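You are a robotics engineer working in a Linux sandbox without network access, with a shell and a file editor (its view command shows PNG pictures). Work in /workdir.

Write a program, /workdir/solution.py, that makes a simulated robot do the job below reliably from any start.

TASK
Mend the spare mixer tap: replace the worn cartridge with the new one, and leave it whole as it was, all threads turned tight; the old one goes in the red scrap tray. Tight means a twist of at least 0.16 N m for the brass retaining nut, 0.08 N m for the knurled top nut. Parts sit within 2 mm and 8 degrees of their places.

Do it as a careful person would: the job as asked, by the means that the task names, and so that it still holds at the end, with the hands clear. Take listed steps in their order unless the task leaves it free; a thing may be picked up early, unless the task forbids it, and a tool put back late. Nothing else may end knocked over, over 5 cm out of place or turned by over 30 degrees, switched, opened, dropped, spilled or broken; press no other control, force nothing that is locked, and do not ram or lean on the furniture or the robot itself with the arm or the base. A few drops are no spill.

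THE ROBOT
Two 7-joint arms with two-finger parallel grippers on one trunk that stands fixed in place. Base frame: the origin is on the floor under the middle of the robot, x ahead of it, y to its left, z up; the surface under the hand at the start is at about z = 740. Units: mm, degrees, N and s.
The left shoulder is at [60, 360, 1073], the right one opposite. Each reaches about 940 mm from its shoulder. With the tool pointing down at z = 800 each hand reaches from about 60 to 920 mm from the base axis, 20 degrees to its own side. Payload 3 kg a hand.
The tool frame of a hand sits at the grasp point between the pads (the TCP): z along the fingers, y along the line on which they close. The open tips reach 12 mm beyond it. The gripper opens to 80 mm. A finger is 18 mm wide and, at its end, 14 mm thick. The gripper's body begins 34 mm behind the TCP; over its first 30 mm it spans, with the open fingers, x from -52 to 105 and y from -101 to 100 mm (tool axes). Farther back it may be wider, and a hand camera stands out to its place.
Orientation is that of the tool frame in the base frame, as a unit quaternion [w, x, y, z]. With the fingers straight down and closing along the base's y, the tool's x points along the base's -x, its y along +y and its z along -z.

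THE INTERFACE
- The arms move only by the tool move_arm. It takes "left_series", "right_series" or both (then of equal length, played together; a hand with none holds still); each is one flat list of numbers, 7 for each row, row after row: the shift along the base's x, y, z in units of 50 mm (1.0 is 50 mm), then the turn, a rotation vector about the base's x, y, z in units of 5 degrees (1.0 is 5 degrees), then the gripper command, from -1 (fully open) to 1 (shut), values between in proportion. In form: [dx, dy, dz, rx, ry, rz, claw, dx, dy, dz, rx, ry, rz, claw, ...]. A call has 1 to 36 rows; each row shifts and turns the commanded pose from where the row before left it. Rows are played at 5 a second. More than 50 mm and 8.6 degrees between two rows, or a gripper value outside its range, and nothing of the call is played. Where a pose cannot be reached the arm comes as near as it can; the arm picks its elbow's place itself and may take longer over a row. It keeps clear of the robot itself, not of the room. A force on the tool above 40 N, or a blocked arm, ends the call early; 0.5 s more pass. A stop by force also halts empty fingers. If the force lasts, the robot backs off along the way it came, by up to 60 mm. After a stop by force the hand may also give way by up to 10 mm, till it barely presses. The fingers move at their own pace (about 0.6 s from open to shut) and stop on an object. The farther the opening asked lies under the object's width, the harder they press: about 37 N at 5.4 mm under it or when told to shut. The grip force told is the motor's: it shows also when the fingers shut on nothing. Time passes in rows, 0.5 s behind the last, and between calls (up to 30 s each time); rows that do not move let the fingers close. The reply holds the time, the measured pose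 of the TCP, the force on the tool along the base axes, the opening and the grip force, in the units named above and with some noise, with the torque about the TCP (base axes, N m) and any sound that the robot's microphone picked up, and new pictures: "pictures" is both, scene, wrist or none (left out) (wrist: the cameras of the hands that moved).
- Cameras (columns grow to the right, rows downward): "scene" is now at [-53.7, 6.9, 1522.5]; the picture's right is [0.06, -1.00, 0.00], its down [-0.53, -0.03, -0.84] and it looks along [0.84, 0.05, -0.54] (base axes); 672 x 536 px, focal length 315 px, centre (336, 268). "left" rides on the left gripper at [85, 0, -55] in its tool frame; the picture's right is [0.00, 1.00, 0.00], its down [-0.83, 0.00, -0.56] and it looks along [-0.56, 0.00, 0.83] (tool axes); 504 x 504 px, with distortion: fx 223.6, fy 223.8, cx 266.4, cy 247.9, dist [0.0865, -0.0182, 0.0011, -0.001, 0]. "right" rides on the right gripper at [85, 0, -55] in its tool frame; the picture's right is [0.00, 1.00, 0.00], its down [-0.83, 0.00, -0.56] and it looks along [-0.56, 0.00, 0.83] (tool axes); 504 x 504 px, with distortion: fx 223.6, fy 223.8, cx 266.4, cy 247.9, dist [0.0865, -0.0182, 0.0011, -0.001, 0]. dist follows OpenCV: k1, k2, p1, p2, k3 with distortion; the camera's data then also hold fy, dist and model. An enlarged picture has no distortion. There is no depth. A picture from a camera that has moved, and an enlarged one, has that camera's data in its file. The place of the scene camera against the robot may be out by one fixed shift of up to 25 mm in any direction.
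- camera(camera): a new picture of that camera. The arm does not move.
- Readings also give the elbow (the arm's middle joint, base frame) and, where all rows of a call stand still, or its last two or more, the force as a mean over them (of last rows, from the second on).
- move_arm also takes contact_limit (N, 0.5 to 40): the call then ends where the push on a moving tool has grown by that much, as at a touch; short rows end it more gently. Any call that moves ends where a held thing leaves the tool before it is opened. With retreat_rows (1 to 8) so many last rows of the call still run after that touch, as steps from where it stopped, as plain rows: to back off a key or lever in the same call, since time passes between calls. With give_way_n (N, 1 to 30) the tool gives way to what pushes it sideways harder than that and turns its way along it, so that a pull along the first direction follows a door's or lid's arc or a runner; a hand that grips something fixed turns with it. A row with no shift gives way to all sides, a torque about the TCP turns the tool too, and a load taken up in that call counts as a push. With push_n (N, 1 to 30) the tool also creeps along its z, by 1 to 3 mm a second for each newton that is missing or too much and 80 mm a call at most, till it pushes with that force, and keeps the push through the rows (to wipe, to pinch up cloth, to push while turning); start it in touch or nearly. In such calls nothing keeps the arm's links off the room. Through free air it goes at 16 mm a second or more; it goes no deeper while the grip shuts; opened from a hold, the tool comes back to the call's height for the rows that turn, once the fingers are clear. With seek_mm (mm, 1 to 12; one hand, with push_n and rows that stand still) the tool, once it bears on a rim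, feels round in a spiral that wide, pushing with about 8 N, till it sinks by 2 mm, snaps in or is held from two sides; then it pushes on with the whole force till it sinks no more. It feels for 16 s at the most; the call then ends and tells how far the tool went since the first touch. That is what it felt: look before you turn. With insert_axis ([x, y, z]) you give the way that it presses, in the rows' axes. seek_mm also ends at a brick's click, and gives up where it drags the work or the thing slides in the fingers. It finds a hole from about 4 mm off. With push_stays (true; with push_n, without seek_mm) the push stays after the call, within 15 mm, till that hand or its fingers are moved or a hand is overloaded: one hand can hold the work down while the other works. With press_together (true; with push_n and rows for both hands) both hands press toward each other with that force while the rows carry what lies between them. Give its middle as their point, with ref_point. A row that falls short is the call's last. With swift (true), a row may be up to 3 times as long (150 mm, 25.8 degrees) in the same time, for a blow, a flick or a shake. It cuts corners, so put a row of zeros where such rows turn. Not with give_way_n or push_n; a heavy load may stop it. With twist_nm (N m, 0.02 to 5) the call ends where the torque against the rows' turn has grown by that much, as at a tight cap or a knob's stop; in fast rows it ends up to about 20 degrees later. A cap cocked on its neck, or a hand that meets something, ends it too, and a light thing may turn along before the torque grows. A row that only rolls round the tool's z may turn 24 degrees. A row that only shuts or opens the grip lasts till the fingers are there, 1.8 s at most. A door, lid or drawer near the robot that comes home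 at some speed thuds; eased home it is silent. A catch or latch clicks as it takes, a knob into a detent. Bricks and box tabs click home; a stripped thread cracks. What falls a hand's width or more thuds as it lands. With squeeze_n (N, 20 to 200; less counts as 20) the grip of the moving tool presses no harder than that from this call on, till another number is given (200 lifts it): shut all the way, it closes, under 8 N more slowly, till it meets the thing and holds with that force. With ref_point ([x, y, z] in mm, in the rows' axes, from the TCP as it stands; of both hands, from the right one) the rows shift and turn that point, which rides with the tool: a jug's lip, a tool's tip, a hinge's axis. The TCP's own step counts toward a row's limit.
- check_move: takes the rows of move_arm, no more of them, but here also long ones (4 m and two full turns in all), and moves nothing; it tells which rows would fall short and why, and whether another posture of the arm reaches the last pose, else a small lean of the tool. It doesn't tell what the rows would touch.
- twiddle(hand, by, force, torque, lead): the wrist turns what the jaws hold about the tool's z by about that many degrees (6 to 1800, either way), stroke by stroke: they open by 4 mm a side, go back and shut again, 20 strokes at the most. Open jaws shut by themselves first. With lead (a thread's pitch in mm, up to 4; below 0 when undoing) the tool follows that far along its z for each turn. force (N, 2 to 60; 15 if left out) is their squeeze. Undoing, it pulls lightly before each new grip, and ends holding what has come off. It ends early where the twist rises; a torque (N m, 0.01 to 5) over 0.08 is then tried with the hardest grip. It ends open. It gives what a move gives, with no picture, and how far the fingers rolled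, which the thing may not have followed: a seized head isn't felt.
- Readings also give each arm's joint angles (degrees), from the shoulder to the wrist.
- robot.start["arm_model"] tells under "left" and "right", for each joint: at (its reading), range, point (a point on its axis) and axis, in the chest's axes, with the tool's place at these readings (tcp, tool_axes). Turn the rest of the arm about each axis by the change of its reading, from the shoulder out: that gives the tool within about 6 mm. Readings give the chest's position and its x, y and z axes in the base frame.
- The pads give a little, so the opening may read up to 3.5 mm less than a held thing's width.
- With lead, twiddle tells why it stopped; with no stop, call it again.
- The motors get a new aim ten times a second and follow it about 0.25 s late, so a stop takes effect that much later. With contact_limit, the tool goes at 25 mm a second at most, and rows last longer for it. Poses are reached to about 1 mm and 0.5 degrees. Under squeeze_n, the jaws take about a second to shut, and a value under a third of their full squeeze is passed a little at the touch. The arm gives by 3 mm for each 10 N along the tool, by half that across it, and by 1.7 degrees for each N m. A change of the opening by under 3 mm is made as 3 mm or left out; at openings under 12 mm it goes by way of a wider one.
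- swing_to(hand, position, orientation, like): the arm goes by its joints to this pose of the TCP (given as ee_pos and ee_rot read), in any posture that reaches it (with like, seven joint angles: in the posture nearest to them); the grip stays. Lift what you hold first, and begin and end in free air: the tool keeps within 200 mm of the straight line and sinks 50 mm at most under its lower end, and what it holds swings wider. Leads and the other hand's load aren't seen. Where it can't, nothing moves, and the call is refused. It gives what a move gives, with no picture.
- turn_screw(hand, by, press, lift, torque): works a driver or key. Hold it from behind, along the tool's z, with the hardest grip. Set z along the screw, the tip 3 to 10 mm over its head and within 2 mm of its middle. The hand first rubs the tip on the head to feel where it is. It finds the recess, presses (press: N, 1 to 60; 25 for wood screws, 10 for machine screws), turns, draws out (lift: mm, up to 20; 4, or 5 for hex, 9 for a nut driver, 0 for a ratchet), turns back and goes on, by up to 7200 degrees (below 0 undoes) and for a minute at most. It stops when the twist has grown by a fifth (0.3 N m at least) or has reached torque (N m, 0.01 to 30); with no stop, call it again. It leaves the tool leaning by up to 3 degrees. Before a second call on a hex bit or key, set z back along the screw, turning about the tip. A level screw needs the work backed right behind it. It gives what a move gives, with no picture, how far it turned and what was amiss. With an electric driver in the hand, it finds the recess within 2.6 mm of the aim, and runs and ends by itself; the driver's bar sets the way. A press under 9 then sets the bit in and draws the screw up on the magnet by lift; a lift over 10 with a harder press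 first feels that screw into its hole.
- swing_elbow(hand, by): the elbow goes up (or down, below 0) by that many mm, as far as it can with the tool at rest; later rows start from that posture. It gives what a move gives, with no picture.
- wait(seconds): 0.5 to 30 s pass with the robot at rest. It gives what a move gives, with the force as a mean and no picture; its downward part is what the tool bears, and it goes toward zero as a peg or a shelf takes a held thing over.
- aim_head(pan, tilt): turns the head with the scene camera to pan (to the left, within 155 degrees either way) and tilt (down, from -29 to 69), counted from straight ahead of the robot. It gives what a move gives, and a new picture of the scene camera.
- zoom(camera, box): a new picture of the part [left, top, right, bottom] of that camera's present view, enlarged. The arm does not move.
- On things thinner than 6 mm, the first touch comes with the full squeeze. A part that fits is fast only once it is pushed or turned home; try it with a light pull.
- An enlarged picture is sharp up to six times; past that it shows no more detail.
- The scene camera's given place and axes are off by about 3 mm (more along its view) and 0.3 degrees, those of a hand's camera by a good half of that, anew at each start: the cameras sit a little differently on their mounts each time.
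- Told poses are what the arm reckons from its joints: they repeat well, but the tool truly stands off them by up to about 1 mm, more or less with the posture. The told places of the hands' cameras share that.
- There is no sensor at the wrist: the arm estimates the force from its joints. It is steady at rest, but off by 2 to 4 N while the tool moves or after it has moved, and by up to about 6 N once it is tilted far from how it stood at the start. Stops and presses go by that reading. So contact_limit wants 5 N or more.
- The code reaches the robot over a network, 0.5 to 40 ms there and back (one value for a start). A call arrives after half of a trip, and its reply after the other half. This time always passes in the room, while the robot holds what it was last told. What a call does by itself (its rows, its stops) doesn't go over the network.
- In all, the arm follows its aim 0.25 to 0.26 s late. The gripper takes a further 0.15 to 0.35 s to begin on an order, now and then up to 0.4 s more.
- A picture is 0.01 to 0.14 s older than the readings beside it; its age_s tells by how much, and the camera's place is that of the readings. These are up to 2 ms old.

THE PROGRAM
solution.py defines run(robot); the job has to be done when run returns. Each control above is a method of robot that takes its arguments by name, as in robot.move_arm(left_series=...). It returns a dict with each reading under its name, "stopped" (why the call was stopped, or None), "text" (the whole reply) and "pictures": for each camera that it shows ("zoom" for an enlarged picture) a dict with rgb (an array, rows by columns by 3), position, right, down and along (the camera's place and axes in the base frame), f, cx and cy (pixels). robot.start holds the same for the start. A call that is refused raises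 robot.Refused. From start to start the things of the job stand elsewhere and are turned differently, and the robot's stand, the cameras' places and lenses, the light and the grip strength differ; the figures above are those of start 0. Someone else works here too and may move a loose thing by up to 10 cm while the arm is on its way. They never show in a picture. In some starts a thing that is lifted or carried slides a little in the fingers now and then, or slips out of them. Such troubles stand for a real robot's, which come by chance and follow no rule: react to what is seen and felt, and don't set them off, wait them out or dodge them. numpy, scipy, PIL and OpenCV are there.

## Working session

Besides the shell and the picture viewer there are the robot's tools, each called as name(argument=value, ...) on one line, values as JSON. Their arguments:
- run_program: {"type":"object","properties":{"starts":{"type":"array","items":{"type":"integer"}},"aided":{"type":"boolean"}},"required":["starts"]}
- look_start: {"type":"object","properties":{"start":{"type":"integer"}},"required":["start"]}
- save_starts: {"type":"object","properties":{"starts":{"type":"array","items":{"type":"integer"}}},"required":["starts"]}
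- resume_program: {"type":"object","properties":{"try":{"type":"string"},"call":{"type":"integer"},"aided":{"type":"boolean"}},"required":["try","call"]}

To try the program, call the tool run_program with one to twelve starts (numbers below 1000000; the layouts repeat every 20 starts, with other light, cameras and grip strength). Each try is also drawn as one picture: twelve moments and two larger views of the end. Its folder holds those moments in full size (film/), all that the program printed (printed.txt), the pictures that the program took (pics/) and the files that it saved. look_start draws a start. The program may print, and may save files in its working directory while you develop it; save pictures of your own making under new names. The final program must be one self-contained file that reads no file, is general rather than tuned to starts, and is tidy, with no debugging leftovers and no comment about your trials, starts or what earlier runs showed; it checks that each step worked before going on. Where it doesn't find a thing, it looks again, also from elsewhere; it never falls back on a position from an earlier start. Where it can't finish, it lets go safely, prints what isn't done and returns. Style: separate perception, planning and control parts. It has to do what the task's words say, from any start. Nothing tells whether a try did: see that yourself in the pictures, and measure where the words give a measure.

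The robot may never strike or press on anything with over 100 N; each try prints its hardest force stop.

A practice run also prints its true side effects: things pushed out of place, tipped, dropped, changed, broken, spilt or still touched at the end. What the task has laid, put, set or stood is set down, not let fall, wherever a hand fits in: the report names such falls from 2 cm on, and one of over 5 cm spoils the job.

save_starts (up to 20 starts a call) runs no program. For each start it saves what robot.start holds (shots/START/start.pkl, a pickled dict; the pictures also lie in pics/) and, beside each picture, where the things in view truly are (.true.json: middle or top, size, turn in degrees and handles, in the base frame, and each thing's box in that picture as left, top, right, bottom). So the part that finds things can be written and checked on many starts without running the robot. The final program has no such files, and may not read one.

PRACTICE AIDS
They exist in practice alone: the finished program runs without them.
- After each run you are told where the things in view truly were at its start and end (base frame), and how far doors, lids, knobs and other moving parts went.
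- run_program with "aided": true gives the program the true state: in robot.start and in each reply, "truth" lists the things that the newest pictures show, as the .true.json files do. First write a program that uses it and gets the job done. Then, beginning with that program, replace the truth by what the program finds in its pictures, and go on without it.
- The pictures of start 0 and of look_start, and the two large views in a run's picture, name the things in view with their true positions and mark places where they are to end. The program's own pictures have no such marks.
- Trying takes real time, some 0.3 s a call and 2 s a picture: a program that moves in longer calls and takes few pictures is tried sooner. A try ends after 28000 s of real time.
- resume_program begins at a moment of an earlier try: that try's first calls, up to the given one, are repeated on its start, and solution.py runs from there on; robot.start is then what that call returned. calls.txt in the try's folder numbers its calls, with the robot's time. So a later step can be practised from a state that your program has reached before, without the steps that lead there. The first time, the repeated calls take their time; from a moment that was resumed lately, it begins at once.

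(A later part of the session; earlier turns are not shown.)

```bash
cd /workdir && cat src/50_fit.py src/55_eye.py
```

```text
# ======================================================================== perception: fitting

SHIFT_X, SHIFT_Y, SHIFT_Z, TURN_X, TURN_Y, TURN_Z = np.eye(6)
SHIFTS, ANYHOW = [SHIFT_X, SHIFT_Y, SHIFT_Z], np.eye(6)
CLEAR, SURE, FAIR, LIKELY, FAINT = 0.72, 0.62, 0.55, 0.45, 0.33


@dataclass
class Fit:
    """A pose, how many edge points the pictures should show there, and the share of them that they do show."""
    pose: Pose
    score: float
    count: int = 0

    @property
    def evidence(self):
        return (self.score - 0.25) * self.count


def best(*fits):
    return max(fits, key=lambda fit: fit.evidence)


def edge_offsets(view, pose, outline, window):
    """For each edge point: its offset from the picture's edge, that edge's clarity, and how the pose moves it."""
    points = pose(outline[0])
    uv, normals = view.project(points), view.normals(points, outline[1] @ pose.R.T)
    offsets, weights = view.nearest_edges(uv, normals, window)
    slope = np.stack([((view.project(points + 0.1 * axis) - uv) * normals).sum(1) / 0.1 for axis in (X, Y, Z)], 1)
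    return offsets, weights, np.c_[slope, np.radians(np.cross(points - pose.p, slope))]


def refine(views, shape, pose, freedoms, slack=1.5):
    """Pull the shape's edges onto those of the pictures, starting up to `slack` mm off."""
    freedoms = np.array(freedoms, float).reshape(-1, 6)
    for stage, share in enumerate((1.0, 1.0, 0.7, 0.5, 0.35, 0.25, 0.0, 0.0)):
        if stage % 4 == 0:
            outlines = [(view, view.outline(shape, pose)) for view in views]
            outlines = [(view, outline) for view, outline in outlines if len(outline[0]) > 12]
        if not outlines:
            return Fit(pose, 0.0)
        normal, right, agreement = 0.5 * np.eye(len(freedoms)), np.zeros(len(freedoms)), []
        for view, outline in outlines:
            scale = view.pixels_per_mm(pose(outline[0].mean(0)))
            window = round(max(3, max(share * slack, 0.4) * scale))
            offsets, weights, slope = edge_offsets(view, pose, outline, window)
            agreement.append(weights * (np.abs(offsets) < max(1.2, 0.3 * scale)))
            weights = weights / (1 + (2.5 * offsets / window) ** 2)
            slope = slope @ freedoms.T
            normal += slope.T @ (slope * weights[:, None])
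            right += slope.T @ (offsets * weights)
        pose = moved(pose, np.linalg.solve(normal, right) @ freedoms)
    agreement = np.concatenate(agreement)
    return Fit(pose, float(agreement.mean()), len(agreement))


def steps(span, step):
    count = int(np.ceil(span / step))
    return np.linspace(-span, span, 2 * count + 1)


def rough_scores(view, shape, pose, shifts, step):
    """How well the outline, shifted by each of `shifts`, lies on the picture's smeared edges."""
    points, tangents = view.outline(shape, pose, int(np.clip(len(shape.points) // 160, 2, 6)))
    if len(points) < 12:
        return np.zeros(len(shifts))
    points, tangents = pose(points), tangents @ pose.R.T
    edges = view.field(max(1.0, round(0.6 * step * view.pixels_per_mm(points.mean(0)))))
    local = view.camera.inverse()(points).astype(np.float32) + (shifts @ view.camera.R).astype(np.float32)[:, None]
    found = sample(edges, local[..., :2] * (np.float32(view.f) / local[..., 2:]) + view.centre.astype(np.float32))
    return found.reshape(len(shifts), -1) @ doubled(view.normals(points, tangents)).ravel() / (len(points) + 30)


def search(views, shape, guesses, spans, freedoms, step=1.5, keep=3):
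    """The best fit within `spans` (three vectors, or fewer) of any of the guessed poses."""
    grids = [np.outer(steps(norm(span), step), unit(span)) for span in spans]
    shifts = np.array([sum(shift) for shift in itertools.product(*grids)])
    found = []
    for guess in guesses:
        scores = sum(rough_scores(view, shape, guess, shifts, step) for view in views)
        for _ in range(keep):
            top = scores.argmax()
            found.append(Fit(guess.shifted(shifts[top]), scores[top]))
            scores[np.linalg.norm(shifts - shifts[top], axis=1) < 1.8 * step] = -1
    found.sort(key=lambda fit: -fit.score)
    return best(*(refine(views, shape, fit.pose, freedoms, step) for fit in found[:keep]))


# ======================================================================== perception: recognition

class Eye:
    """A hand camera. It sits a little off its told place, which the finger pads reveal."""

    def __init__(self, robot, arm):
        self.robot, self.arm, self.lens = robot, arm, robot.start["pictures"][arm.side]
        told = Pose(self.lens["position"], np.array([self.lens[axis] for axis in ("right", "down", "along")]).T)
        self.mount = arm.pose.inverse() @ told

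    def calibrate(self):
        self.arm.settle()
        tool, opening = self.arm.pose, self.arm.width
        views = [self.look(tool(side * (opening / 2 + 4) * Y), 22, Shape()) for side in (1, -1)]
        fit = search(views, pads_shape(opening), [tool], [7 * X, 7 * Y, 7 * Z], SHIFTS, step=0.8)
        if fit.score > 0.6:
            self.mount = fit.pose.inverse() @ views[0].camera
        return fit.score > 0.6

    def pixel(self, point):
        x, y, depth = (self.arm.pose @ self.mount).inverse()(point)
        ray = np.array([x, y]) / max(depth, 20.0)
        square, (k1, k2) = min(ray @ ray, 2.0), self.lens.get("dist", (0, 0))[:2]
        return self.lens["f"] * ray * (1 + k1 * square + k2 * square ** 2) + (self.lens["cx"], self.lens["cy"]), depth

    def look(self, point, radius, blocker=None):
        """A picture of what lies within `radius` of a point, taken with the arm at rest."""
        self.arm.settle()
        size = np.array(self.lens["rgb"].shape[1::-1])
        centre, depth = self.pixel(point)
        half = int(np.clip(radius * self.lens["f"] / max(depth, 20.0), size.min() / 12, size.min() / 2 - 8))
        centre = np.clip(np.round(centre), half, size - half)
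        box = [int(edge) for edge in (*(centre - half), *(centre + half))]
        picture = self.robot.zoom(camera=self.arm.side, box=box)["pictures"]["zoom"]
        return View(picture, self.arm.pose @ self.mount, blocker or self.hand_shape(self.arm.load))

    def hand_shape(self, load=None):
        shape = Shape().join(gripper_shape(self.arm.width), self.arm.pose)
        return shape.join(load.shape, self.arm.pose @ self.arm.load_pose) if load else shape

    def finger_corners(self):
        return [self.arm.pose(list(itertools.product(*box))) for box in finger_boxes(self.arm.width)]

    def held_pose(self):
        """The pose of the held part in the tool's frame, or None if the picture does not show it."""
        self.arm.settle()
        part, tool = self.arm.load, self.arm.pose
        expected, (across, closing, along) = tool @ self.arm.load_pose, tool.R.T
        view = self.look(expected(part.middle), part.radius + 12, self.hand_shape())
        freedoms = SHIFTS + [np.r_[0, 0, 0, axis] for axis in (closing, expected.R[:, 2])[:2 if part.period else 1]]
        fit = turned_to_handle(view, part, search([view], part.shape, [expected], [2 * across, 2 * along], freedoms, step=1.0))
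        if fit.score < CLEAR:
            view, pivot, slide = self.look(tool(10 * Z), 0.6 * part.length + 15, self.hand_shape()), tool(6 * Z), part.height / 8
            guesses = [Pose(pivot + slide * along, turn(closing, swing)) @ expected.shifted(-pivot) @ upright(0 * Z, spin)
                       for swing in range(-180, 180, 6) for spin in steps(40 * (part is LEVER), 8)]
            found = search([view], part.shape, guesses, [10 * across, (9 + slide) * along], ANYHOW, keep=8)
            fit = found if found.score > fit.score + 0.08 else fit
        return tool.inverse() @ fit.pose if fit.score > LIKELY else None


def sweep(view, shape, poses, radius, step, freedoms=(SHIFT_X, SHIFT_Y, TURN_Z), keep=5):
    """The best fit within `radius` of any of the poses on their level; the area is searched in tiles."""
    tile = radius / np.ceil(radius / (25 * step))
    places = np.arange(tile - radius, radius, 2 * tile)
    guesses = [pose.shifted([x, y, 0]) for pose in poses for x in places for y in places]
    return search([view], shape, guesses, [tile * X, tile * Y], freedoms, step, keep)


def spun(pose, span, step):
    return [Pose(pose.p, turn(Z, a) @ pose.R) for a in steps(span, step)]


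def is_red(r, g, b):
    return ((r + 8) * (b + 8) > 1.6 * (g + 8) ** 2) & (r > 1.4 * b + 5)


def is_blue(r, g, b):
    return (b > 1.8 * r + 5) & (b > 1.45 * g + 5)


def patches(view, colour, z, smallest, largest):
    """The middles of the coloured patches whose area in square mm would be in range on the level z."""
    mask = colour(*cv2.blur(view.rgb, (3, 3)).astype(float).transpose(2, 0, 1)).astype(np.uint8)
    _, _, stats, centres = cv2.connectedComponentsWithStats(cv2.morphologyEx(mask, cv2.MORPH_CLOSE, np.ones((5, 5))))
    places = [(view.on_level(centre, z), area) for centre, area in zip(centres[1:], stats[1:, cv2.CC_STAT_AREA])]
    return [p for p, area in places if smallest < area / view.pixels_per_mm(p) ** 2 < largest]


def clutter(view, spot, reference):
    """Zero where the picture shows a disc of bare table like that at `reference`, up to 1 elsewhere."""
    disc = np.array([(x, y, 0) for x in steps(48, 2) for y in steps(48, 2) if np.hypot(x, y) <= 48])
    image = np.log(cv2.blur(view.rgb, (5, 5)).astype(np.float32) + 20)
    change = sample(image, view.project(spot + disc)) - np.median(sample(image, view.project(reference + disc)), 0)
    odd = (np.ptp(change, axis=1) > 0.22) | (np.abs(change.mean(1)) > 0.7)
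    return float(np.where(view.shows(spot + disc), odd, 0.3).mean())


def turned_to_marks(view, pose):
    """A cartridge's pose, spun so that its two dark marks lie where the picture shows them."""
    mark = np.array([(0, 17.5, z) for z in range(14, 36)] + [(0, r, 36) for r in np.linspace(13.7, 16.8, 8)])
    points = np.array([mark @ turn(Z, a).T for a in range(360)]).reshape(-1, 3)
    hidden = NEW.shape.hides(points, pose.inverse()(view.camera.p)) | view.blocker.hides(pose(points), view.camera.p)
    light = np.log(sample(view.rgb, view.project(pose(points))).sum(1) + 30.0)
    light = np.where(hidden, np.nan, light).reshape(360, -1)
    darkness = np.nansum(np.clip(np.minimum(np.roll(light, 5, 0), np.roll(light, -5, 0)) - light - 0.1, 0, 1), axis=1)
    darkness = sum(np.roll(darkness, shift) for shift in (-1, 0, 1, 179, 180, 181))
    return pose @ upright(0 * Z, wrap(darkness.argmax(), 180))


def turned_to_handle(view, part, fit):
    """A fit of the lever, spun round its hub to where the picture shows the handle."""
    if part is not LEVER:
        return fit
    found = search([view], part.shape, [fit.pose @ upright(0 * Z, spin) for spin in range(6, 357, 3)], [X], ANYHOW)
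    return best(fit, found) if angle_between(found.pose.R[:, 0], fit.pose.R[:, 0]) > 4 else fit


def fit_part(view, part, guess, span=2.5, rise=0.0):
    """A part that stands about as guessed, though it may be turned, lean a little, or sit up to `rise` higher."""
    spans, freedoms = [span * X, span * Y, span / 2 * Z], SHIFTS + [TURN_Z]
    fit = search([view], part.shape, [guess], spans, freedoms)
    if fit.score < SURE:
        guesses = spun(guess.shifted(rise / 2 * Z), 30 if part.period or guess.tilt > 20 else 0, 3)
        fit = best(fit, search([view], part.shape, guesses, spans[:2] + [(span + rise) / 2 * Z], freedoms))
    if part is NEW:
        fit = refine([view], part.shape, turned_to_marks(view, fit.pose), freedoms)
    leaning = refine([view], part.shape, fit.pose, ANYHOW, slack=2.5)
    return turned_to_handle(view, part, leaning if leaning.score > fit.score + 0.03 else fit)


def spot_tap(views, fitted, table):
    shape = tap_shape(fitted, True)
    fit = best(*(sweep(view, shape, spun(Pose(view.on_level(view.middle, table)), 30, 6), 350, 7, SHIFTS + [TURN_Z])
                 for view in views))
    return fit.pose if fit.score > FAINT else None


def spot_tray(eye, overview, table):
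    for place in patches(overview, is_red, table + TRAY_RIM / 2, 7000, 40000):
        fit = sweep(eye.look(place, 150), TRAY_SHAPE, spun(Pose(place).at_height(table), 90, 4), 60, 4)
        if fit.score > LIKELY:
            return fit.pose
    return None


def spot_spare(eye, overview, table):
    for place in patches(overview, is_blue, table + 30, 90, 3500):
        view = eye.look(place, 90)
        fit = sweep(view, NEW.shape, spun(Pose(place).at_height(table + HOLDER_FLOOR), 45, 15), 30, 2)
        if fit.score > LIKELY:
            return turned_to_marks(view, fit.pose)
    return None


def measure_stand(eye, fitted, guess):
    """The pose of the whole tap, which may have been pushed aside; None if it is not seen."""
    view, shape = eye.look(guess(50 * Z), 115), tap_shape(fitted, True)
    fit = search([view], shape, [guess], [4 * X, 4 * Y, 4 * Z], SHIFTS + [TURN_Z], step=2)
    if fit.score < SURE:
        fit = best(fit, search([view], shape, spun(guess, 4, 2), [15 * X, 15 * Y, 15 * Z], SHIFTS + [TURN_Z], step=3))
    if fit.score < LIKELY:
        fit = best(fit, sweep(eye.look(guess.p, 300), shape, spun(guess, 40, 4), 130, 5))
    return fit.pose if fit.score > FAINT else None


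def measure_neck(view, fitted, tap):
    """The tap's pose, refined by a close picture of its top if that is clear."""
    fit = search([view], tap_shape(fitted, False), [tap], [X, Y, Z], SHIFTS, step=1)
    return moved(tap, twist_between(tap, fit.pose) / 2) if fit.score > CLEAR and norm(fit.pose.p - tap.p) < 1.5 else tap


def measure_fitted(view, part, fitted, tap):
    """The pose of the topmost part on the tap, home or not; None if it is not there."""
    view.blocker.join(tap_shape({other: pose for other, pose in fitted.items() if other is not part}, False), tap)
    guess = tap @ fitted.get(part, Pose(part.seat * Z))
    sagging = [Pose(guess.p, tap.R @ turn(Y, -sag)) for sag in (2, 5)] if part is LEVER else []
    fit = best(*(fit_part(view, part, pose, rise=part.stroke + 8) for pose in (guess, *sagging)))
    return fit.pose if fit.score > (LIKELY if part in fitted else SURE) else None


def measure_loose(view, part, known):
    """A part on the table, measured anew. A cartridge may have tipped off its pins onto its edge,
    and the flat parts look much the same upside down, so that is tried too."""
    fit = fit_part(view, part, known, span=9)
    tipped = [Pose(R=turn(Y, lean)) for lean in (ON_EDGE, -ON_EDGE)]
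    for change in tipped if part in CARTRIDGES else [Pose(part.height * Z, turn(X, 180))]:
        if fit.score < CLEAR:
            other = fit_part(view, part, known @ change, span=9)
            fit = other if other.score > fit.score + 0.08 else fit
    return squared(part, fit.pose) if fit.score > LIKELY else None


def squared(part, pose):
    """The pose made level, where the part stands nearly flat on its foot or its head."""
    axis = pose.R[:, 2] * np.sign(pose.R[2, 2])
    if angle_between(axis, Z) > 6 or (part is LEVER and pose.tilt > 3):
        return pose
    R = turn(unit(np.cross(axis, Z)), angle_between(axis, Z)) @ pose.R
    return Pose(pose(part.middle) - R @ part.middle, R)


def is_new_cartridge(views, pose):
    """The two cartridges differ only in that the new one has a blue body."""
    points = pose(Shape(4.0).rings(*[(17.5, z) for z in range(8, 34, 4)]).points)
    return np.mean([is_blue(*sample(view.rgb, view.project(points)).astype(float).T) for view in views]) > 0.15


def attitudes(part, tilts, step):
    """Orientations at these tilts, about `step` degrees apart, without those that look alike."""
    for tilt in tilts:
        headings = np.linspace(0, 360, max(1, round(360 * np.sin(np.radians(tilt)) / step)), endpoint=False)
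        spins = np.arange(0, part.period or 1, 60 if part.period == 180 else step)
        yield from (turn(Z, heading) @ turn(Y, tilt) @ turn(Z, spin) for heading in headings for spin in spins)


def fit_stray(views, part, place, levels):
    """A part that lies anyhow near a place: flat on one of the levels, or else leaning on something."""
    def centred(R):
        return Pose(place - R @ part.centroid, R)

    def resting(R, level):
        return centred(R).at_height(level - (part.shape.points @ R[2]).min())

    def attempt(guesses, depth, step):
        fit = search(views, part.shape, guesses, [30 * X, 30 * Y, depth * Z], ANYHOW, step, keep=6)
        spins = np.arange(0, 180, 15) if part.period == 180 else [0]
        fit = best(*(refine(views, part.shape, fit.pose @ upright(0 * Z, spin), ANYHOW, 2.5) for spin in spins))
        return fit if fit.pose(part.shape.points)[:, 2].min() > min(levels) - 7 else Fit(fit.pose, 0.0)

    long = part.length > 60
    fit = best(*(attempt([resting(R, level) for R in attitudes(part, [tilt], 6 if long else 12) for level in levels], 2, 2)
                 for tilt in (0, 90, 180) if (part, tilt) != (LEVER, 90)))
    if fit.score < SURE:
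        leans = list(attitudes(part, range(15, 180, 15), 15))
        leaning = attempt([centred(R).shifted(z * Z) for R in leans for z in (-18, 18)], 16, 4)
        fit = best(fit, Fit(leaning.pose, 0.9 * leaning.score, leaning.count))
    if part in CARTRIDGES and is_new_cartridge(views, fit.pose) != (part is NEW):
        return Fit(fit.pose, 0.0)
    whole = sum(len(part.shape.seen_from(fit.pose.inverse()(view.camera.p))[0]) for view in views)
    return Fit(squared(part, fit.pose), fit.score * min(1.0, fit.count / (0.6 * whole)), fit.count)


def changes(before, now, tap, known):
    """Places on the table, each with its weight, at which a picture differs from an earlier one from the same pose.
    What lies within the outline of one of the known sets of points is left out."""
    def place_of(uv):
        high = now.on_level(uv, table + PLATE_TOP + 20)
        return high if (np.abs(tap.inverse()(high)[:2]) < PLATE).all() else now.on_level(uv, table + 15)

    table = tap.p[2]
    corners = np.float32(now.middle * [(0.5, 0.5), (1.5, 0.5), (1.5, 1.5), (0.5, 1.5)])
    warp = cv2.getPerspectiveTransform(np.float32([before.project(now.on_level(uv, table)) for uv in corners]), corners)
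    old = cv2.warpPerspective(before.rgb, warp, now.rgb.shape[1::-1], borderMode=cv2.BORDER_REPLICATE)
    old, new = (cv2.GaussianBlur(np.log(rgb + np.float32(25)), (0, 0), 0.8) for rgb in (old, now.rgb))
    new -= cv2.medianBlur(np.clip(128.5 + 128 * (new - old), 0, 255).astype(np.uint8), 61) / np.float32(128) - 1
    near = np.ones((3, 3))
    change = np.clip(np.maximum(new - cv2.dilate(old, near), cv2.erode(old, near) - new).max(2) / 0.12 - 1, 0, 1)
    change = cv2.morphologyEx(change, cv2.MORPH_OPEN, near)
    for points in known:
        outline = cv2.convexHull(np.clip(now.project(points), -1e4, 1e4).astype(np.int32))
        cv2.polylines(cv2.fillConvexPoly(change, outline, 0), [outline], True, 0, 11)
    scale = now.pixels_per_mm(now.on_level(now.middle, table))
    density = cv2.GaussianBlur(change, (0, 0), 18 * scale)
    peaks = np.argwhere((density > 0.02) & (density == cv2.dilate(density, np.ones((round(50 * scale),) * 2))))
    places = [(density[row, column], place_of((column, row))) for row, column in peaks]
    return [(weight, place) for weight, place in places if not now.blocker.hides(place[None], now.camera.p)[0]]
```

```bash
cd /workdir && cat src/60_plan.py
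```

```text
# ======================================================================== planning: the room that things take

TABLE_GUESS, TABLE_DEPTH = 740.0, 460.0     # its height before it is measured, and how far it reaches before the tap


def sheet(x, y, z, spacing=8.0):
    return np.array(list(itertools.product(steps(x, spacing), steps(y, spacing), [z])))


def tube(radius, low, high):
    return Shape(6.0).rings(*[(radius, z) for z in np.linspace(low, high, 16)]).points


def rim(x, y, z):
    return Shape(4.0).loop((x, y, z), (-x, y, z), (-x, -y, z), (x, -y, z)).points


TAP_POINTS = np.vstack([sheet(*PLATE, PLATE_TOP), tube(24, PLATE_TOP, TAP_RIM), SPOUT(tube(12, 26, 108))])
LEAFLET_POINTS = (Pose(LEAFLET * X, turn(Y, -55)) @ Pose(160 * X))(sheet(160, 200, 0, 14))


@dataclass
class Bench:
    """What is known of the things on the table. A part that is carried is in none of the tables."""
    tap: Pose = None
    tray: Pose = None
    holder: Pose = None
    fitted: dict = field(default_factory=lambda: dict(ASSEMBLED))     # part -> pose in the tap's frame
    loose: dict = field(default_factory=dict)       # part -> pose in the base frame
    lost: dict = field(default_factory=dict)        # part -> where it was last
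    strays: set = field(default_factory=set)        # loose parts that were lost and have just been found
    taken: list = field(default_factory=list)       # places where something unknown was in the way
    overviews: list = field(default_factory=list)

    @property
    def table(self):
        return self.tap.p[2] if self.tap else TABLE_GUESS

    def forget(self, part):
        for table in (self.fitted, self.loose, self.lost):
            table.pop(part, None)

    def lose(self, part, place):
        self.forget(part)
        self.lost[part] = place

    def in_tray(self, part, margin=0.0):
        room = np.add((72, 56, 50), margin)
        return part in self.loose and (np.abs(self.tray.inverse()(self.loose[part](part.centroid))) < room).all()

    def is_in_the_way(self, part):
        return self.in_tray(part, 40) or level_distance(self.loose[part].p, self.tap.p) < 130

    def points(self, without=None):
        """Points on the outside of everything that stands on the table."""
        poses = {**{part: self.tap @ pose for part, pose in self.fitted.items()}, **self.loose}
        return np.vstack([self.tap(TAP_POINTS), self.tap(LEAFLET_POINTS), self.tray(TRAY_SHAPE.points),
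                          self.holder.at_height(self.table)(rim(54, 69, 18)),
                          *(pose(part.shape.points[::3]) for part, pose in poses.items() if part is not without)])

    def heights(self, points, margin):
        """For each point, the top of the highest thing within `margin` of it as seen from above."""
        def cells(places):
            return tuple(np.clip(places[:, :2] / 4 + (0, 250), 0, 499).astype(int).T)
        things, relief = self.points(), np.full((500, 500), self.table)
        np.maximum.at(relief, cells(things), things[:, 2])
        return cv2.dilate(relief, cv2.getStructuringElement(cv2.MORPH_ELLIPSE, (margin // 4 * 2 + 1,) * 2))[cells(points)]

    def expected_changes(self):
        """Sets of points on the parts where they stood at first, and where they have been put since."""
        first = [(part, self.tap @ pose) for part, pose in ASSEMBLED.items()] + [(NEW, self.holder)]
        return [pose(part.shape.points) for part, pose in (*first, *self.loose.items())]


def hand_boxes(opening):
    """The fingers, the gripper's body, its camera and the wrist, in the tool's frame."""
    return np.array([*finger_boxes(opening), ((-24, 24), (-101, 101), (-90, -34)), ((-52, 0), (-30, 30), (-90, -45)),
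                     ((0, 109), (-22, 22), (-90, -60)), ((-55, 55), (-55, 55), (-280, -90))])


@functools.cache
def hand_points(opening):
    shape = Shape(8.0)
    for box in hand_boxes(opening):
        shape.box(*box)
    return shape.points


def hull(arm):
    points = hand_points(round(arm.width))
    return np.vstack([points, arm.load_pose(arm.load.shape.points[::5])]) if arm.load else points


def has_room(tool, opening, things, floor):
    """Whether the hand can come straight along its axis to this pose. The fingertips may go down to the floor."""
    points, boxes = hand_points(opening), hand_boxes(opening)
    if (tool(points)[:, 2] < floor + np.where(points[:, 2] > 0, -1.5, 3)).any():
        return False
    low, high = boxes[..., 0] - (1.5, 2.5, np.inf), np.minimum(boxes[..., 1] + (1.5, 2.5, 2.5), (np.inf, np.inf, FINGER_TIPS - 1.5))
    local = tool.inverse()(things)[:, None]
    return not ((local > low) & (local < high)).all(-1).any()


# ======================================================================== planning: paths and viewpoints

WRIST, REACH = -210 * Z, 797.0      # the wrist in the tool's frame, and how far it gets from the shoulder
OVER_TAP = 204.0                    # height of the TCP over the tap's foot at which every held part clears the tap
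HOVER = 28.0


def bearing(arm, point):
    return float(np.degrees(np.arctan2(*(point - arm.shoulder)[1::-1])))


def heading(tool):
    """The hand's yaw, counted within the range that the wrist has."""
    return wrap(tool.yaw + 50) - 50


def overreach(arm, pose):
    return max(0.0, norm(pose(WRIST) - arm.shoulder) - REACH)


def within_reach(arm, pose):
    """The pose, drawn toward the shoulder as far as need be."""
    while overreach(arm, pose):
        pose = pose.shifted(10 * unit((arm.shoulder - pose.p) * [1, 1, 0]))
    return pose


def line(start, end, step, turn_step=8.0):
    twist = twist_between(start, end)
    count = int(np.ceil(max(norm(twist[:3]) / step, norm(twist[3:]) / turn_step) - 1e-3))
    return [moved(start, twist * (k + 1) / count) for k in range(count)]


def way_out(bench, arm, pose):
    """A leaning hand's pose, drawn back till nothing stands over it. A load is kept low meanwhile."""
    if pose.tilt > 170:
        return pose
    back = unit(-pose.R[:, 2] * (1, 1, 0.25 if arm.load else 1))
    points = pose(hull(arm)) + np.outer(np.arange(0, 130, 10), back)[:, None]
    covered = (points[..., 2] < bench.heights(np.vstack(points), 4).reshape(len(points), -1)).any(1)
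    return pose.shifted(10 * np.argmin([*covered[:-1], False]) * back)


def plan_route(bench, arm, goal):
    """Corners of a path that goes out, up, over everything, and down. On a long way it allows for a part
    that stands where none is known, and a wide turn goes by way of straight ahead."""
    start, end = way_out(bench, arm, arm.aim), way_out(bench, arm, goal)
    corners = [start, end]
    if abs(heading(end) - heading(start)) > 150:
        corners.insert(1, fingers_down((start.p + end.p) / 2, (heading(start) + heading(end)) / 2))
    way = [start] + [pose for a, b in zip(corners, corners[1:]) for pose in line(a, b, 15)]
    points = np.vstack([pose.at_height(0)(hull(arm)) for pose in way])
    floor = np.maximum(bench.heights(points, 16), bench.table + NEW.height * (level_distance(start.p, end.p) > 60))
    height = 10 + (floor - points[:, 2]).max()
    return [start, *(corner.at_height(max(height, corner.p[2])) for corner in corners), end, goal]


def rest_pose(arm, *busy):
    """Where an idle hand waits; that is farther out while the other one is busy nearby."""
    pose = fingers_down([420, arm.sign * 420, 1090])
    return pose.shifted([-80, arm.sign * 280, 0]) if any(level_distance(pose.p, place) < 280 for place in busy) else pose


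def survey_poses(arm):
    return [fingers_down([x, arm.sign * y, z], pitch=pitch) for x, y, z, pitch in
            ((660, 250, 1120, 10), (600, 420, 1100, 15), (700, 180, 1150, 25), (560, 250, 1100, 0))]


def lookout_poses(bench, arm):
    """Poses from which an arm sees its side of the tap and of the table before it."""
    return [within_reach(arm, bench.tap @ fingers_down([x, arm.sign * y, 380], pitch=pitch))
            for x, y, pitch in ((-260, 170, -25), (-120, 200, -10))]


def close_viewpoints(bench, place, variant):
    """Two poses from which a place is seen from either side, and from above if it is behind the tap."""
    x, y, z = bench.tap.inverse()(place)
    over = np.array([min(x + np.clip(x + 30, 0, 80), LEAFLET), y, max(OVER_TAP + 10, z + 100)])
    return [bench.tap @ fingers_down(over + side * (60 * Y + 20 * (-1) ** variant * X)) for side in (1, -1)]


def places_to_search(bench, sightings, last):
    """Where a lost part may lie: where the pictures have changed most, and then where they show little."""
    places, sightings = [], [s for s in sightings if bench.tap.inverse()(s[1])[0] > -TABLE_DEPTH]
    while sightings and len(places) < 4:
        groups = [[s for s in sightings if level_distance(s[1], place) < 45] for _, place in sightings]
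        weights, members = zip(*max(groups, key=lambda group: sum(weight ** 2 for weight, _ in group)))
        places.append(np.average(members, 0, np.square(weights)))
        sightings = [s for s in sightings if not any(s[1] is member for member in members)]
    hidden = [last, bench.holder.p, *(pose.p for pose in bench.loose.values()), *bench.tap(45 * np.array([X, -X, Y, -Y]))]
    hidden = [np.r_[place[:2], bench.table + 35] for place in hidden] + [bench.tap((TAP_RIM + 15) * Z)]
    return places + sorted(hidden, key=lambda place: level_distance(place, last))[:5]


# ======================================================================== planning: grips and resting places

STEEPEST = 55.0      # the hand's greatest pitch when it puts something down


@dataclass
class Grip:
    """A tool pose for taking a part that stands at `target`, and the jaws' opening on the way there."""
    part: Part
    target: Pose
    tool: Pose
    opening: float

    def standoff(self, gap):
        """The tool pose straight behind the grip from which the fingertips are `gap` short of the part."""
        points = self.tool.inverse()(self.target(self.part.shape.points))
        return self.tool @ Pose((points[np.abs(points[:, 0]) < 30, 2].min() - FINGER_TIPS - gap) * Z)


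def grip_on(part, target, spin=0.0, lean=0.0, depth=None, slack=20.0):
    """A grip across the part's waist, which lies `depth` beyond the TCP. Without these figures: the working grip."""
    depth = part.grip - part.waist if depth is None else depth
    return Grip(part, target, target @ fingers_down(part.waist * Z, spin, lean) @ Pose(-depth * Z), part.width + slack)


def grip_angles(load_pose):
    """The spin and the lean of the grip in which a part is held."""
    return load_pose.inverse().yaw, float(np.degrees(np.arctan2(-load_pose.R[0, 2], -load_pose.R[2, 2])))


def rest_pitch(part, lean):
    """The hand's pitch at which a part held at this lean stands upright, or else lies on its side or its head."""
    if part in CARTRIDGES:
        return lean - 90 * np.sign(lean) * (abs(lean) > (45 if part is WORN else STEEPEST + 10))
    return wrap(lean, 180) if abs(lean) > 100 else lean


def stagger(part):
    """The angle between the closing lines of two hands that hold a part from either end."""
    return min(90.0, 2 * np.degrees(np.arctan2(18, part.width)) + 24)


def fitting_yaw(part, spin):
    """The hand's yaw against the tap's at which a part held with this spin goes on."""
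    return wrap(spin + 20, part.period) - 20 if part.period else 0.0


def has_working_grip(arm):
    part, (spin, lean) = arm.load, grip_angles(arm.load_pose)
    across, _, along = arm.load_pose(part.grip * Z)
    return (arm.load_seen and abs(arm.width - part.width) < 2.5 and abs(lean) < 7 and abs(across) < 4 and -2.5 < along < 4
            and fitting_yaw(part, spin) <= 70)


def can_hand_over(arm):
    spin, lean = grip_angles(arm.load_pose)
    return arm.load_seen and abs(lean) > 160 and (arm.load is not LEVER or abs(wrap(spin + stagger(LEVER) / 2, 180)) < 10)


def grip_cost(bench, part, spin, lean):
    """How ill a grip suits; infinite if it cannot work."""
    target, inverted = bench.loose[part], abs(lean) > 100
    tool = target @ fingers_down(0 * Z, spin, lean)
    if (tool.tilt < 105 or abs(tool.R[2, 1]) > 0.5 or (inverted and part in CARTRIDGES)
            or (part is LEVER and abs(wrap(spin, 180)) > 36)):
        return np.inf
    misfit = wrap(spin + inverted * (part is LEVER) * stagger(part) / 2, part.flats)
    awkward = min(30, abs(wrap(spin + 180 * inverted, part.period)) / 2) if part.period else 0
    return (abs(rest_pitch(part, lean)) + 80 * (part is not WORN and rest_pitch(part, lean) != lean)
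            + 0.3 * max(0, wrap(lean, 180) - 35) + (180 - tool.tilt) ** 2 / 70 + 200 * abs(tool.R[2, 1])
            + 300 * abs(misfit) / part.flats + awkward + 0.1 * abs(heading(tool) - bench.tap.yaw))


def plan_grips(bench, arms, part):
    """Arms, preferred in the given order, with unlike grips on a loose part that there is room for; the best first."""
    target, offered = bench.loose[part], []
    things = np.vstack([bench.points(without=part), target(part.shape.points[::3])])
    floor = min(bench.table + TRAY_FLOOR * bench.in_tray(part), target(part.shape.points)[:, 2].min())
    ways = [(grip_cost(bench, part, *angles), *angles) for angles in itertools.product(range(-180, 180, 5), repeat=2)]
    options = sorted((cost + 40 * rank + 12 * shallow + 30 * tight, rank, spin, lean, depth, slack)
                     for cost, spin, lean in ways if cost < np.inf for rank in range(len(arms))
                     for shallow, depth in enumerate((4, 7, 10) if lean else (None,)) for tight, slack in enumerate((20, 10)))
    for _, rank, *figures in options:
        arm, grip = arms[rank], grip_on(part, target, *figures)
        if (-180 < heading(grip.tool) - bearing(arm, target.p) < 95 and not overreach(arm, grip.tool)
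                and all(other is not arm or norm(rotvec(tool.R @ grip.tool.R.T)) > 18 for other, tool in offered)
                and has_room(grip.tool, grip.opening, things, floor)):
            offered.append((arm, grip.tool))
            yield arm, grip


def plan_rest(bench, arm, place):
    """Tool poses that put the load down at a place, as squarely as the hand's bulk and the arm's reach allow."""
    part, held = arm.load, arm.load_pose
    wanted = np.clip(rest_pitch(part, grip_angles(held)[1]), -STEEPEST, STEEPEST)
    if abs(wanted) < 20:
        yaws = [bench.tap.yaw, bearing(arm, place)]
    else:
        inward = -90 * arm.sign * np.sign(wanted)
        yaws = [inward, inward / 2, bearing(arm, place), -inward]
    things, stretching = bench.points(), np.arange(4, ROCKS_BACK * (part in CARTRIDGES), 4)
    for pitch, yaw in itertools.product([*np.linspace(wanted, 0, 12), *stretching], yaws):
        tool = fingers_down(0 * Z, yaw, pitch)
        tool = tool.shifted(place - np.r_[tool(held(part.middle))[:2], tool(held(part.shape.points))[:, 2].min()])
        if not overreach(arm, tool) and (not pitch or has_room(tool.shifted(2 * Z), round(arm.width), things, place[2])):
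            yield tool


def settled(part, pose, floor):
    """How a part comes to rest once it is let go."""
    rocks_back = part in CARTRIDGES and pose.tilt < ROCKS_BACK
    return upright(pose.p, pose.yaw).at_height(floor) if rocks_back else squared(part, pose)


def plan_fitting(bench, arm):
    """The held part's pose on the tap, and the tool pose for that. At full stretch the hand does not lean back."""
    part, held, (spin, lean) = arm.load, arm.load_pose, grip_angles(arm.load_pose)
    spindle = wrap(bench.fitted[NEW].yaw, 90) if part is LEVER else 0.0
    seat = upright(part.seat * Z, fitting_yaw(part, spin) - spin + spindle / 2)
    tool = bench.tap @ seat @ held.inverse()
    if overreach(arm, tool) and tool.R[0, 2] < 0:
        tool = fingers_down(bench.tap(seat.p) - fingers_down(0 * Z, tool.yaw)(held.p), tool.yaw)
    return seat, tool


def plan_handover(bench, giver):
    """Where two hands meet face to face, so that a part that is held by its foot is taken by its top."""
    meeting = Pose([440, 0, bench.table + 290], turn(X, 90 * giver.sign) @ turn(Y, 180))
    taking = grip_on(giver.load, giver.load_pose, grip_angles(giver.load_pose)[0] + stagger(giver.load)).tool
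    offers = [meeting @ upright(0 * Z, half_turn) @ taking.inverse() for half_turn in (0, 180)]
    return max(offers, key=lambda offer: offer.R[2, 0]), meeting


def free_spot(bench, arms, room):
    """A bare place in front of the tap that these arms reach, with `room` round it and nothing under the way there."""
    reference = bench.tap(-170 * X)
    overviews = [view for view in bench.overviews if view.shows(reference)]
    things = KDTree(np.vstack([bench.points(), *bench.taken, *bench.lost.values()])[:, :2])
    underway = KDTree([bench.tap(-100 * X)[:2], *(pose.p[:2] for pose in bench.loose.values())])

    def cost(spot):
        crowding = room - things.query(spot[:2])[0]
        passing = 50 - underway.query(np.linspace(bench.tap.p, spot, 30)[:, :2])[0].min()
        stretch = max(level_distance(arm.shoulder, spot) for arm in arms)
        return (level_distance(spot, bench.tap.p) + 0.3 * stretch + 10 * max(0, stretch - REACH + 60)
                + 20 * max(0, crowding) + 3 * max(0, passing)
                + 1500 * min([clutter(view, spot, reference) for view in overviews], default=0))
    return min((bench.tap([x, y, 0]) for x in range(-200, -320, -30) for y in steps(330, 15)), key=cost)


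def parking_place(bench, arm, *others):
    """Where the load is put down for the time being. The new cartridge, which tips easily, goes back into its tray."""
    home, arms = bench.holder.p, [arm, *others]
    if (arm.load is NEW and all(level_distance(each.shoulder, home) < REACH + 30 for each in arms)
            and all(level_distance(place, home) > 30 for place in bench.taken)):
        return home
    return free_spot(bench, arms, 125 if abs(grip_angles(arm.load_pose)[1]) > 20 else 82)


def scrap_place(bench, arm):
    return bench.tray(np.sign(bench.tray.inverse()(arm.shoulder)) * [38, 22, 0] + TRAY_FLOOR * Z)


def reaches_tray(bench, arm):
    place = scrap_place(bench, arm)
    return not overreach(arm, fingers_down(place + WORN.grip * Z, bearing(arm, place), ROCKS_BACK - 4))


def split_turn(total, longest):
    """Wrist strokes that add up to `total`, each a multiple of 60 degrees so that flats are met again."""
    sixths = int(np.ceil(total / 60))
    return [60 * len(share) for share in np.array_split(range(sixths), int(np.ceil(sixths / (longest // 60))))]
```

```bash
cd /workdir && cat src/70_arm.py
```

```text
# ======================================================================== control

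FULL_SQUEEZE = 200
GIVE = 0.7           # mm that the aim has to lead the tool for each newton
HEX_TORQUE, KNURL_TORQUE, LOOSENING_TORQUE = 0.5, 0.12, 0.9
USUAL_POSTURE = [0, -12, 0, 130, 0, 60, 0]
MOST_ROWS = 36


def helix(start, degrees, rise=0.0, step=23.0):
    """Rolls round the tool's axis, anticlockwise as seen from behind the hand if positive.
    The rise comes in steps that are large enough for the arm to follow."""
    shares, back = np.linspace(0, 1, int(np.ceil(abs(degrees) / step)) + 1)[1:], -start.R[:, 2]
    return [moved(start, np.r_[back * 0.2 * round(5 * rise * share), back * degrees * share]) for share in shares]


class Arm:
    """One arm. Rows are steps of the commanded pose, so that is tracked beside the readings."""

    def __init__(self, robot, side):
        self.robot, self.side, self.reply = robot, side, robot.start
        model = robot.start["arm_model"][side]
        self.shoulder = robot.start["chest position"] + np.array(model["point"][0]) @ robot.start["chest axes"]
        self.sign, self.wrist_range = np.sign(self.shoulder[1]), model["range"][-1]
        self.aim, self.opening, self.at_rest = self.pose, FULL_OPENING, True
        self.free_place, self.free_wrist = self.aim.p, self.wrist
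        self.load, self.load_pose, self.load_seen, self.fell_short = None, None, False, False

    def reading(self, name):
        return self.reply[f"{self.side}_{name}"]

    @property
    def pose(self):
        return Pose(self.reading("ee_pos"), Rotation.from_quat(np.roll(self.reading("ee_rot"), -1)).as_matrix())

    @property
    def width(self):
        return self.reading("width")

    @property
    def push(self):
        return self.reading("ft_force")[2]

    @property
    def wrist(self):
        return self.reading("joint angles")[-1]

    @property
    def roll_room(self):
        """How far the wrist can still roll anticlockwise and clockwise."""
        return self.wrist_range[1] - 12 - self.wrist, self.wrist - self.wrist_range[0] - 12

    @property
    def contorted(self):
        angles = self.reading("joint angles")
        return self.fell_short or abs(angles[0]) > 70 or abs(angles[2]) > 55

    def _series(self, plan):
        """The rows for a list of poses and jaw openings, with the aim and the opening at which they end."""
        rows, aim, opening = [], self.aim, self.opening
        for entry in plan:
            goal, opening = (entry, opening) if isinstance(entry, Pose) else (aim, entry)
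            rows += [*twist_between(aim, goal) / (50, 50, 50, 5, 5, 5), 1 - 2 * opening / FULL_OPENING]
            aim = goal
        return {f"{self.side}_series": [float(x) for x in rows]}, aim, opening

    def reaches(self, corners):
        try:
            return "fall short" not in self.robot.check_move(**self._series(corners)[0])["text"]
        except self.robot.Refused:
            return False

    def play(self, plan, **options):
        """Run through poses and jaw openings; tells whether a limit among the options ended that early."""
        for first in range(0, len(plan), MOST_ROWS):
            series, aim, opening = self._series(plan[first:first + MOST_ROWS])
            self.reply = self.robot.move_arm(**series, **options)
            stopped, short = self.reply["stopped"], "out of reach" in self.reply["text"]
            self.aim, self.opening, self.at_rest = self.pose if stopped or short else aim, opening, False
            self.check_hold()
            if stopped and ("asked" in stopped or ("contact_limit" in options and "force" in stopped)):
                return True
            if short:
                self.fell_short = True
                raise OutOfReach(f"the {self.side} arm fell short of its goal")
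            if stopped:
                raise Trouble(f"the {self.side} arm was {stopped}")
        return False

    def check_hold(self):
        """Make sure that shut jaws still hold their load."""
        if self.load and not self.opening:
            if self.reading("grip_force") < 10:
                self.reply = self.robot.move_arm(**self._series([0.0])[0])
            if self.width < 3:
                part, self.load = self.load, None
                raise Lost(part, self.pose.p, "slipped out of the fingers")

    def settle(self):
        """Let the arm come to rest in free air, and bring the tracked aim in line with the reading."""
        if not self.at_rest:
            self.reply, self.at_rest = self.robot.wait(seconds=0.5), True
            error = twist_between(self.aim, self.pose)
            self.aim = moved(self.aim, error * (1.0 if np.abs(error).max() > 1.2 else 0.4))
            self.check_hold()

    def swing(self, pose):
        """Go by the joints to a pose high in free air, ending in the usual posture."""
        orientation = np.roll(Rotation.from_matrix(pose.R).as_quat(), 1).tolist()
        with suppress(self.robot.Refused):
            self.reply = self.robot.swing_to(hand=self.side, position=pose.p.tolist(), orientation=orientation, like=USUAL_POSTURE)
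        self.aim, self.at_rest, self.fell_short = self.pose, False, False
        self.free_place, self.free_wrist = self.aim.p, self.wrist

    def go(self, *corners, opening=None):
        """Move through free air."""
        plan, start = [] if opening in (None, self.opening) else [opening], self.aim
        for corner in corners:
            plan, start = plan + line(start, corner, 30 if self.load else 48), corner
        try:
            self.play(plan)
        finally:
            self.free_place, self.free_wrist = self.aim.p, self.wrist

    def withdraw(self):
        """Let go, and draw the hand back to where it last stood in free air."""
        self.load = None
        clear = Pose(self.free_place, self.aim.R)
        self.play([min(FULL_OPENING, self.width + 16), *line(self.aim, clear, 25), *helix(clear, self.free_wrist - self.wrist)])

    def feel(self, goal, limit, step=4.0):
        """Go slowly to the goal; tells whether a push of `limit` stopped the hand on the way.
        The push counts from the start of a call, so the whole way has to fit into one."""
        step = max(step, norm(goal.p - self.aim.p) / MOST_ROWS)
        return self.play(line(self.aim, goal, step, turn_step=3.0), contact_limit=limit)

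    def press(self, goal, force):
        """Push down, step by step, till the tool rests on the goal or the push has reached `force`. The arm gives
        mostly at the shoulder, so the aim leads on a slant that keeps the tool itself on the vertical."""
        out, z, relief, resting = goal.p - self.shoulder, self.aim.p[2], min(0.0, self.push), 0
        slant = out * (1, 1, 0) * out[2] / (out[:2] @ out[:2])
        while resting < 2 and self.push - relief < force and z > goal.p[2] - GIVE * force - 4:
            step, height = np.clip(GIVE * (force + relief - self.push), 1.0, 2.5), self.pose.p[2]
            z -= step
            if self.feel(goal.at_height(z).shifted(max(0.0, height - z - step / 2) * slant), 20):
                return
            resting += height - 0.3 < self.pose.p[2] < goal.p[2] + 0.5

    def wiggle(self):
        """Circle and roll to and fro a little, keeping most of the push."""
        eased = self.aim.shifted((self.pose.p - self.aim.p) / 3)
        self.play([moved(eased, np.sin(a) * np.array([0.8 * np.cos(3 * a), 0.8 * np.sin(3 * a), 0, 0, 0, 8]))
                   for a in np.linspace(0, 2 * np.pi, 30)], contact_limit=20)

    def roll(self, degrees, rise=0.0, step=23.0, **options):
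        return self.play(helix(self.aim, degrees, rise, step), **options)

    def grasp(self, grip):
        """Slide the open fingers over a part from straight behind the grip, and shut them."""
        part = grip.part
        self.go(grip.standoff(8), opening=grip.opening)
        self.settle()
        if self.feel(grip.tool, 10) and norm(self.pose.p - grip.tool.p) > 3:
            raise Trouble(f"the fingers met something on the way to the {part.name}")
        self.play([0.0], squeeze_n=FULL_SQUEEZE)
        if not -2.5 < self.width - part.width < 11:
            raise Trouble(f"the fingers shut to {self.width:.1f} mm, which is not the {part.name}")
        self.load, self.load_pose, self.load_seen = part, self.pose.inverse() @ grip.target, True

    def regrip(self, degrees, place=None):
        """Open, roll the wrist, and shut again on the same nut; if a place is given, stand upright there."""
        start = self.aim if place is None else fingers_down(place, self.aim.yaw)
        self.play([self.load.width + 13, *line(self.aim, start, 10), *helix(start, degrees), 0.0], squeeze_n=FULL_SQUEEZE)
        if abs(self.width - self.load.width) > 2.5:
            raise Trouble(f"the fingers did not find the {self.load.name} again")

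    def twiddle(self, degrees, torque):
        """Turn the nut on between light fingers; gives how far they rolled till the twist rose, or None."""
        self.reply = self.robot.twiddle(hand=self.side, by=degrees, torque=torque, lead=self.load.pitch)
        self.aim = self.pose
        return self.reply["fingers rolled"] if self.reply["stopped"] else None

    def draw_out(self, height, limit):
        """Lift the load straight up, gently at first; tells whether it came."""
        first = self.aim.shifted(min(limit * GIVE + 6, height - self.aim.p[2]) * Z)
        return not self.play(line(self.aim, first, 1.5) + line(first, first.at_height(height), 5), contact_limit=limit)


def put_on(arm, goal):
    """Lower the held part along the tap's axis, and press it onto its seat or the start of its thread.
    A part that catches is wiggled, and so is the cartridge always, for its pins to find their holes."""
    part, home = arm.load, False
    goal = goal.shifted(part.pitch * part.turns * Z)
    arm.settle()
    if not arm.feel(goal.shifted((part.stroke + 2) * Z), 12, 3):
        for wiggle in (False, True, True):
            if wiggle:
                arm.wiggle()
            arm.press(goal, part.push)
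            home = arm.pose.p[2] < goal.p[2] + min(part.proud + 0.5, 2.5)
            if home and (wiggle or part is not NEW):
                break
        arm.feel(goal.at_height(arm.pose.p[2]), 40)
    if not home:
        raise Trouble(f"the {part.name} does not go on")


def unscrew(arm, degrees, height):
    """Turn the gripped nut off its thread, which should take `degrees`, and lift it to the given height."""
    nut, angle = arm.load, 0.0
    lead, high = nut.pitch / 360, min(arm.roll_room[0], 90)
    for total in (degrees, 360, 360, 360):
        for stroke in split_turn(total, high - angle + arm.roll_room[1]):
            if arm.roll(high - angle, (high - angle) * lead, twist_nm=LOOSENING_TORQUE):
                raise Trouble(f"the {nut.name} does not turn")
            arm.regrip(-stroke)
            angle = high - stroke
        arm.roll(min(45, high) - angle, (45 - angle) * lead + 0.5, twist_nm=LOOSENING_TORQUE)
        angle, rest = min(45, high), arm.aim
        if arm.draw_out(height, 10):
            return
        arm.feel(rest, 10)
    raise Trouble(f"the {nut.name} does not come off its thread")


def screw_on(arm, seated):
    """Run the nut, which rests on its thread, down and tighten it; `seated` is the TCP's place then."""
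    nut = arm.load
    left, lead = 360.0 * nut.turns, nut.pitch / 360
    while left > 60:
        arm.regrip(arm.roll_room[0] // 60 * 60, seated + lead * left * Z)
        stroke = min(arm.roll_room[1], left - 50)
        if arm.roll(-stroke, -stroke * lead - 0.4, twist_nm=HEX_TORQUE):
            break
        left -= stroke
    if not (tighten_hexagon if nut.period else tighten_knurl)(arm, seated):
        raise Trouble(f"the {nut.name} does not get tight")


def tighten_hexagon(arm, seated):
    """Turn slowly till the twist has risen, and make sure that it does so again at once."""
    for _ in range(5):
        if arm.roll_room[1] < 130:
            arm.regrip(arm.roll_room[0] // 60 * 60, seated)
        if arm.roll(40 - arm.roll_room[1], -0.4, 8, twist_nm=HEX_TORQUE) and arm.roll(-30, 0, 3, twist_nm=HEX_TORQUE):
            return True
    return False


def tighten_knurl(arm, seated):
    """Turn till the twist rises at once, then on with the hardest grip, which slips at twice the twist asked."""
    for _ in range(5):
        rolled = arm.twiddle(400, KNURL_TORQUE)
        arm.regrip(min(arm.roll_room[0], 120), seated)
        if rolled is not None and rolled < 30:
            arm.roll(-60, 0, 8)
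            return True
    return False
```

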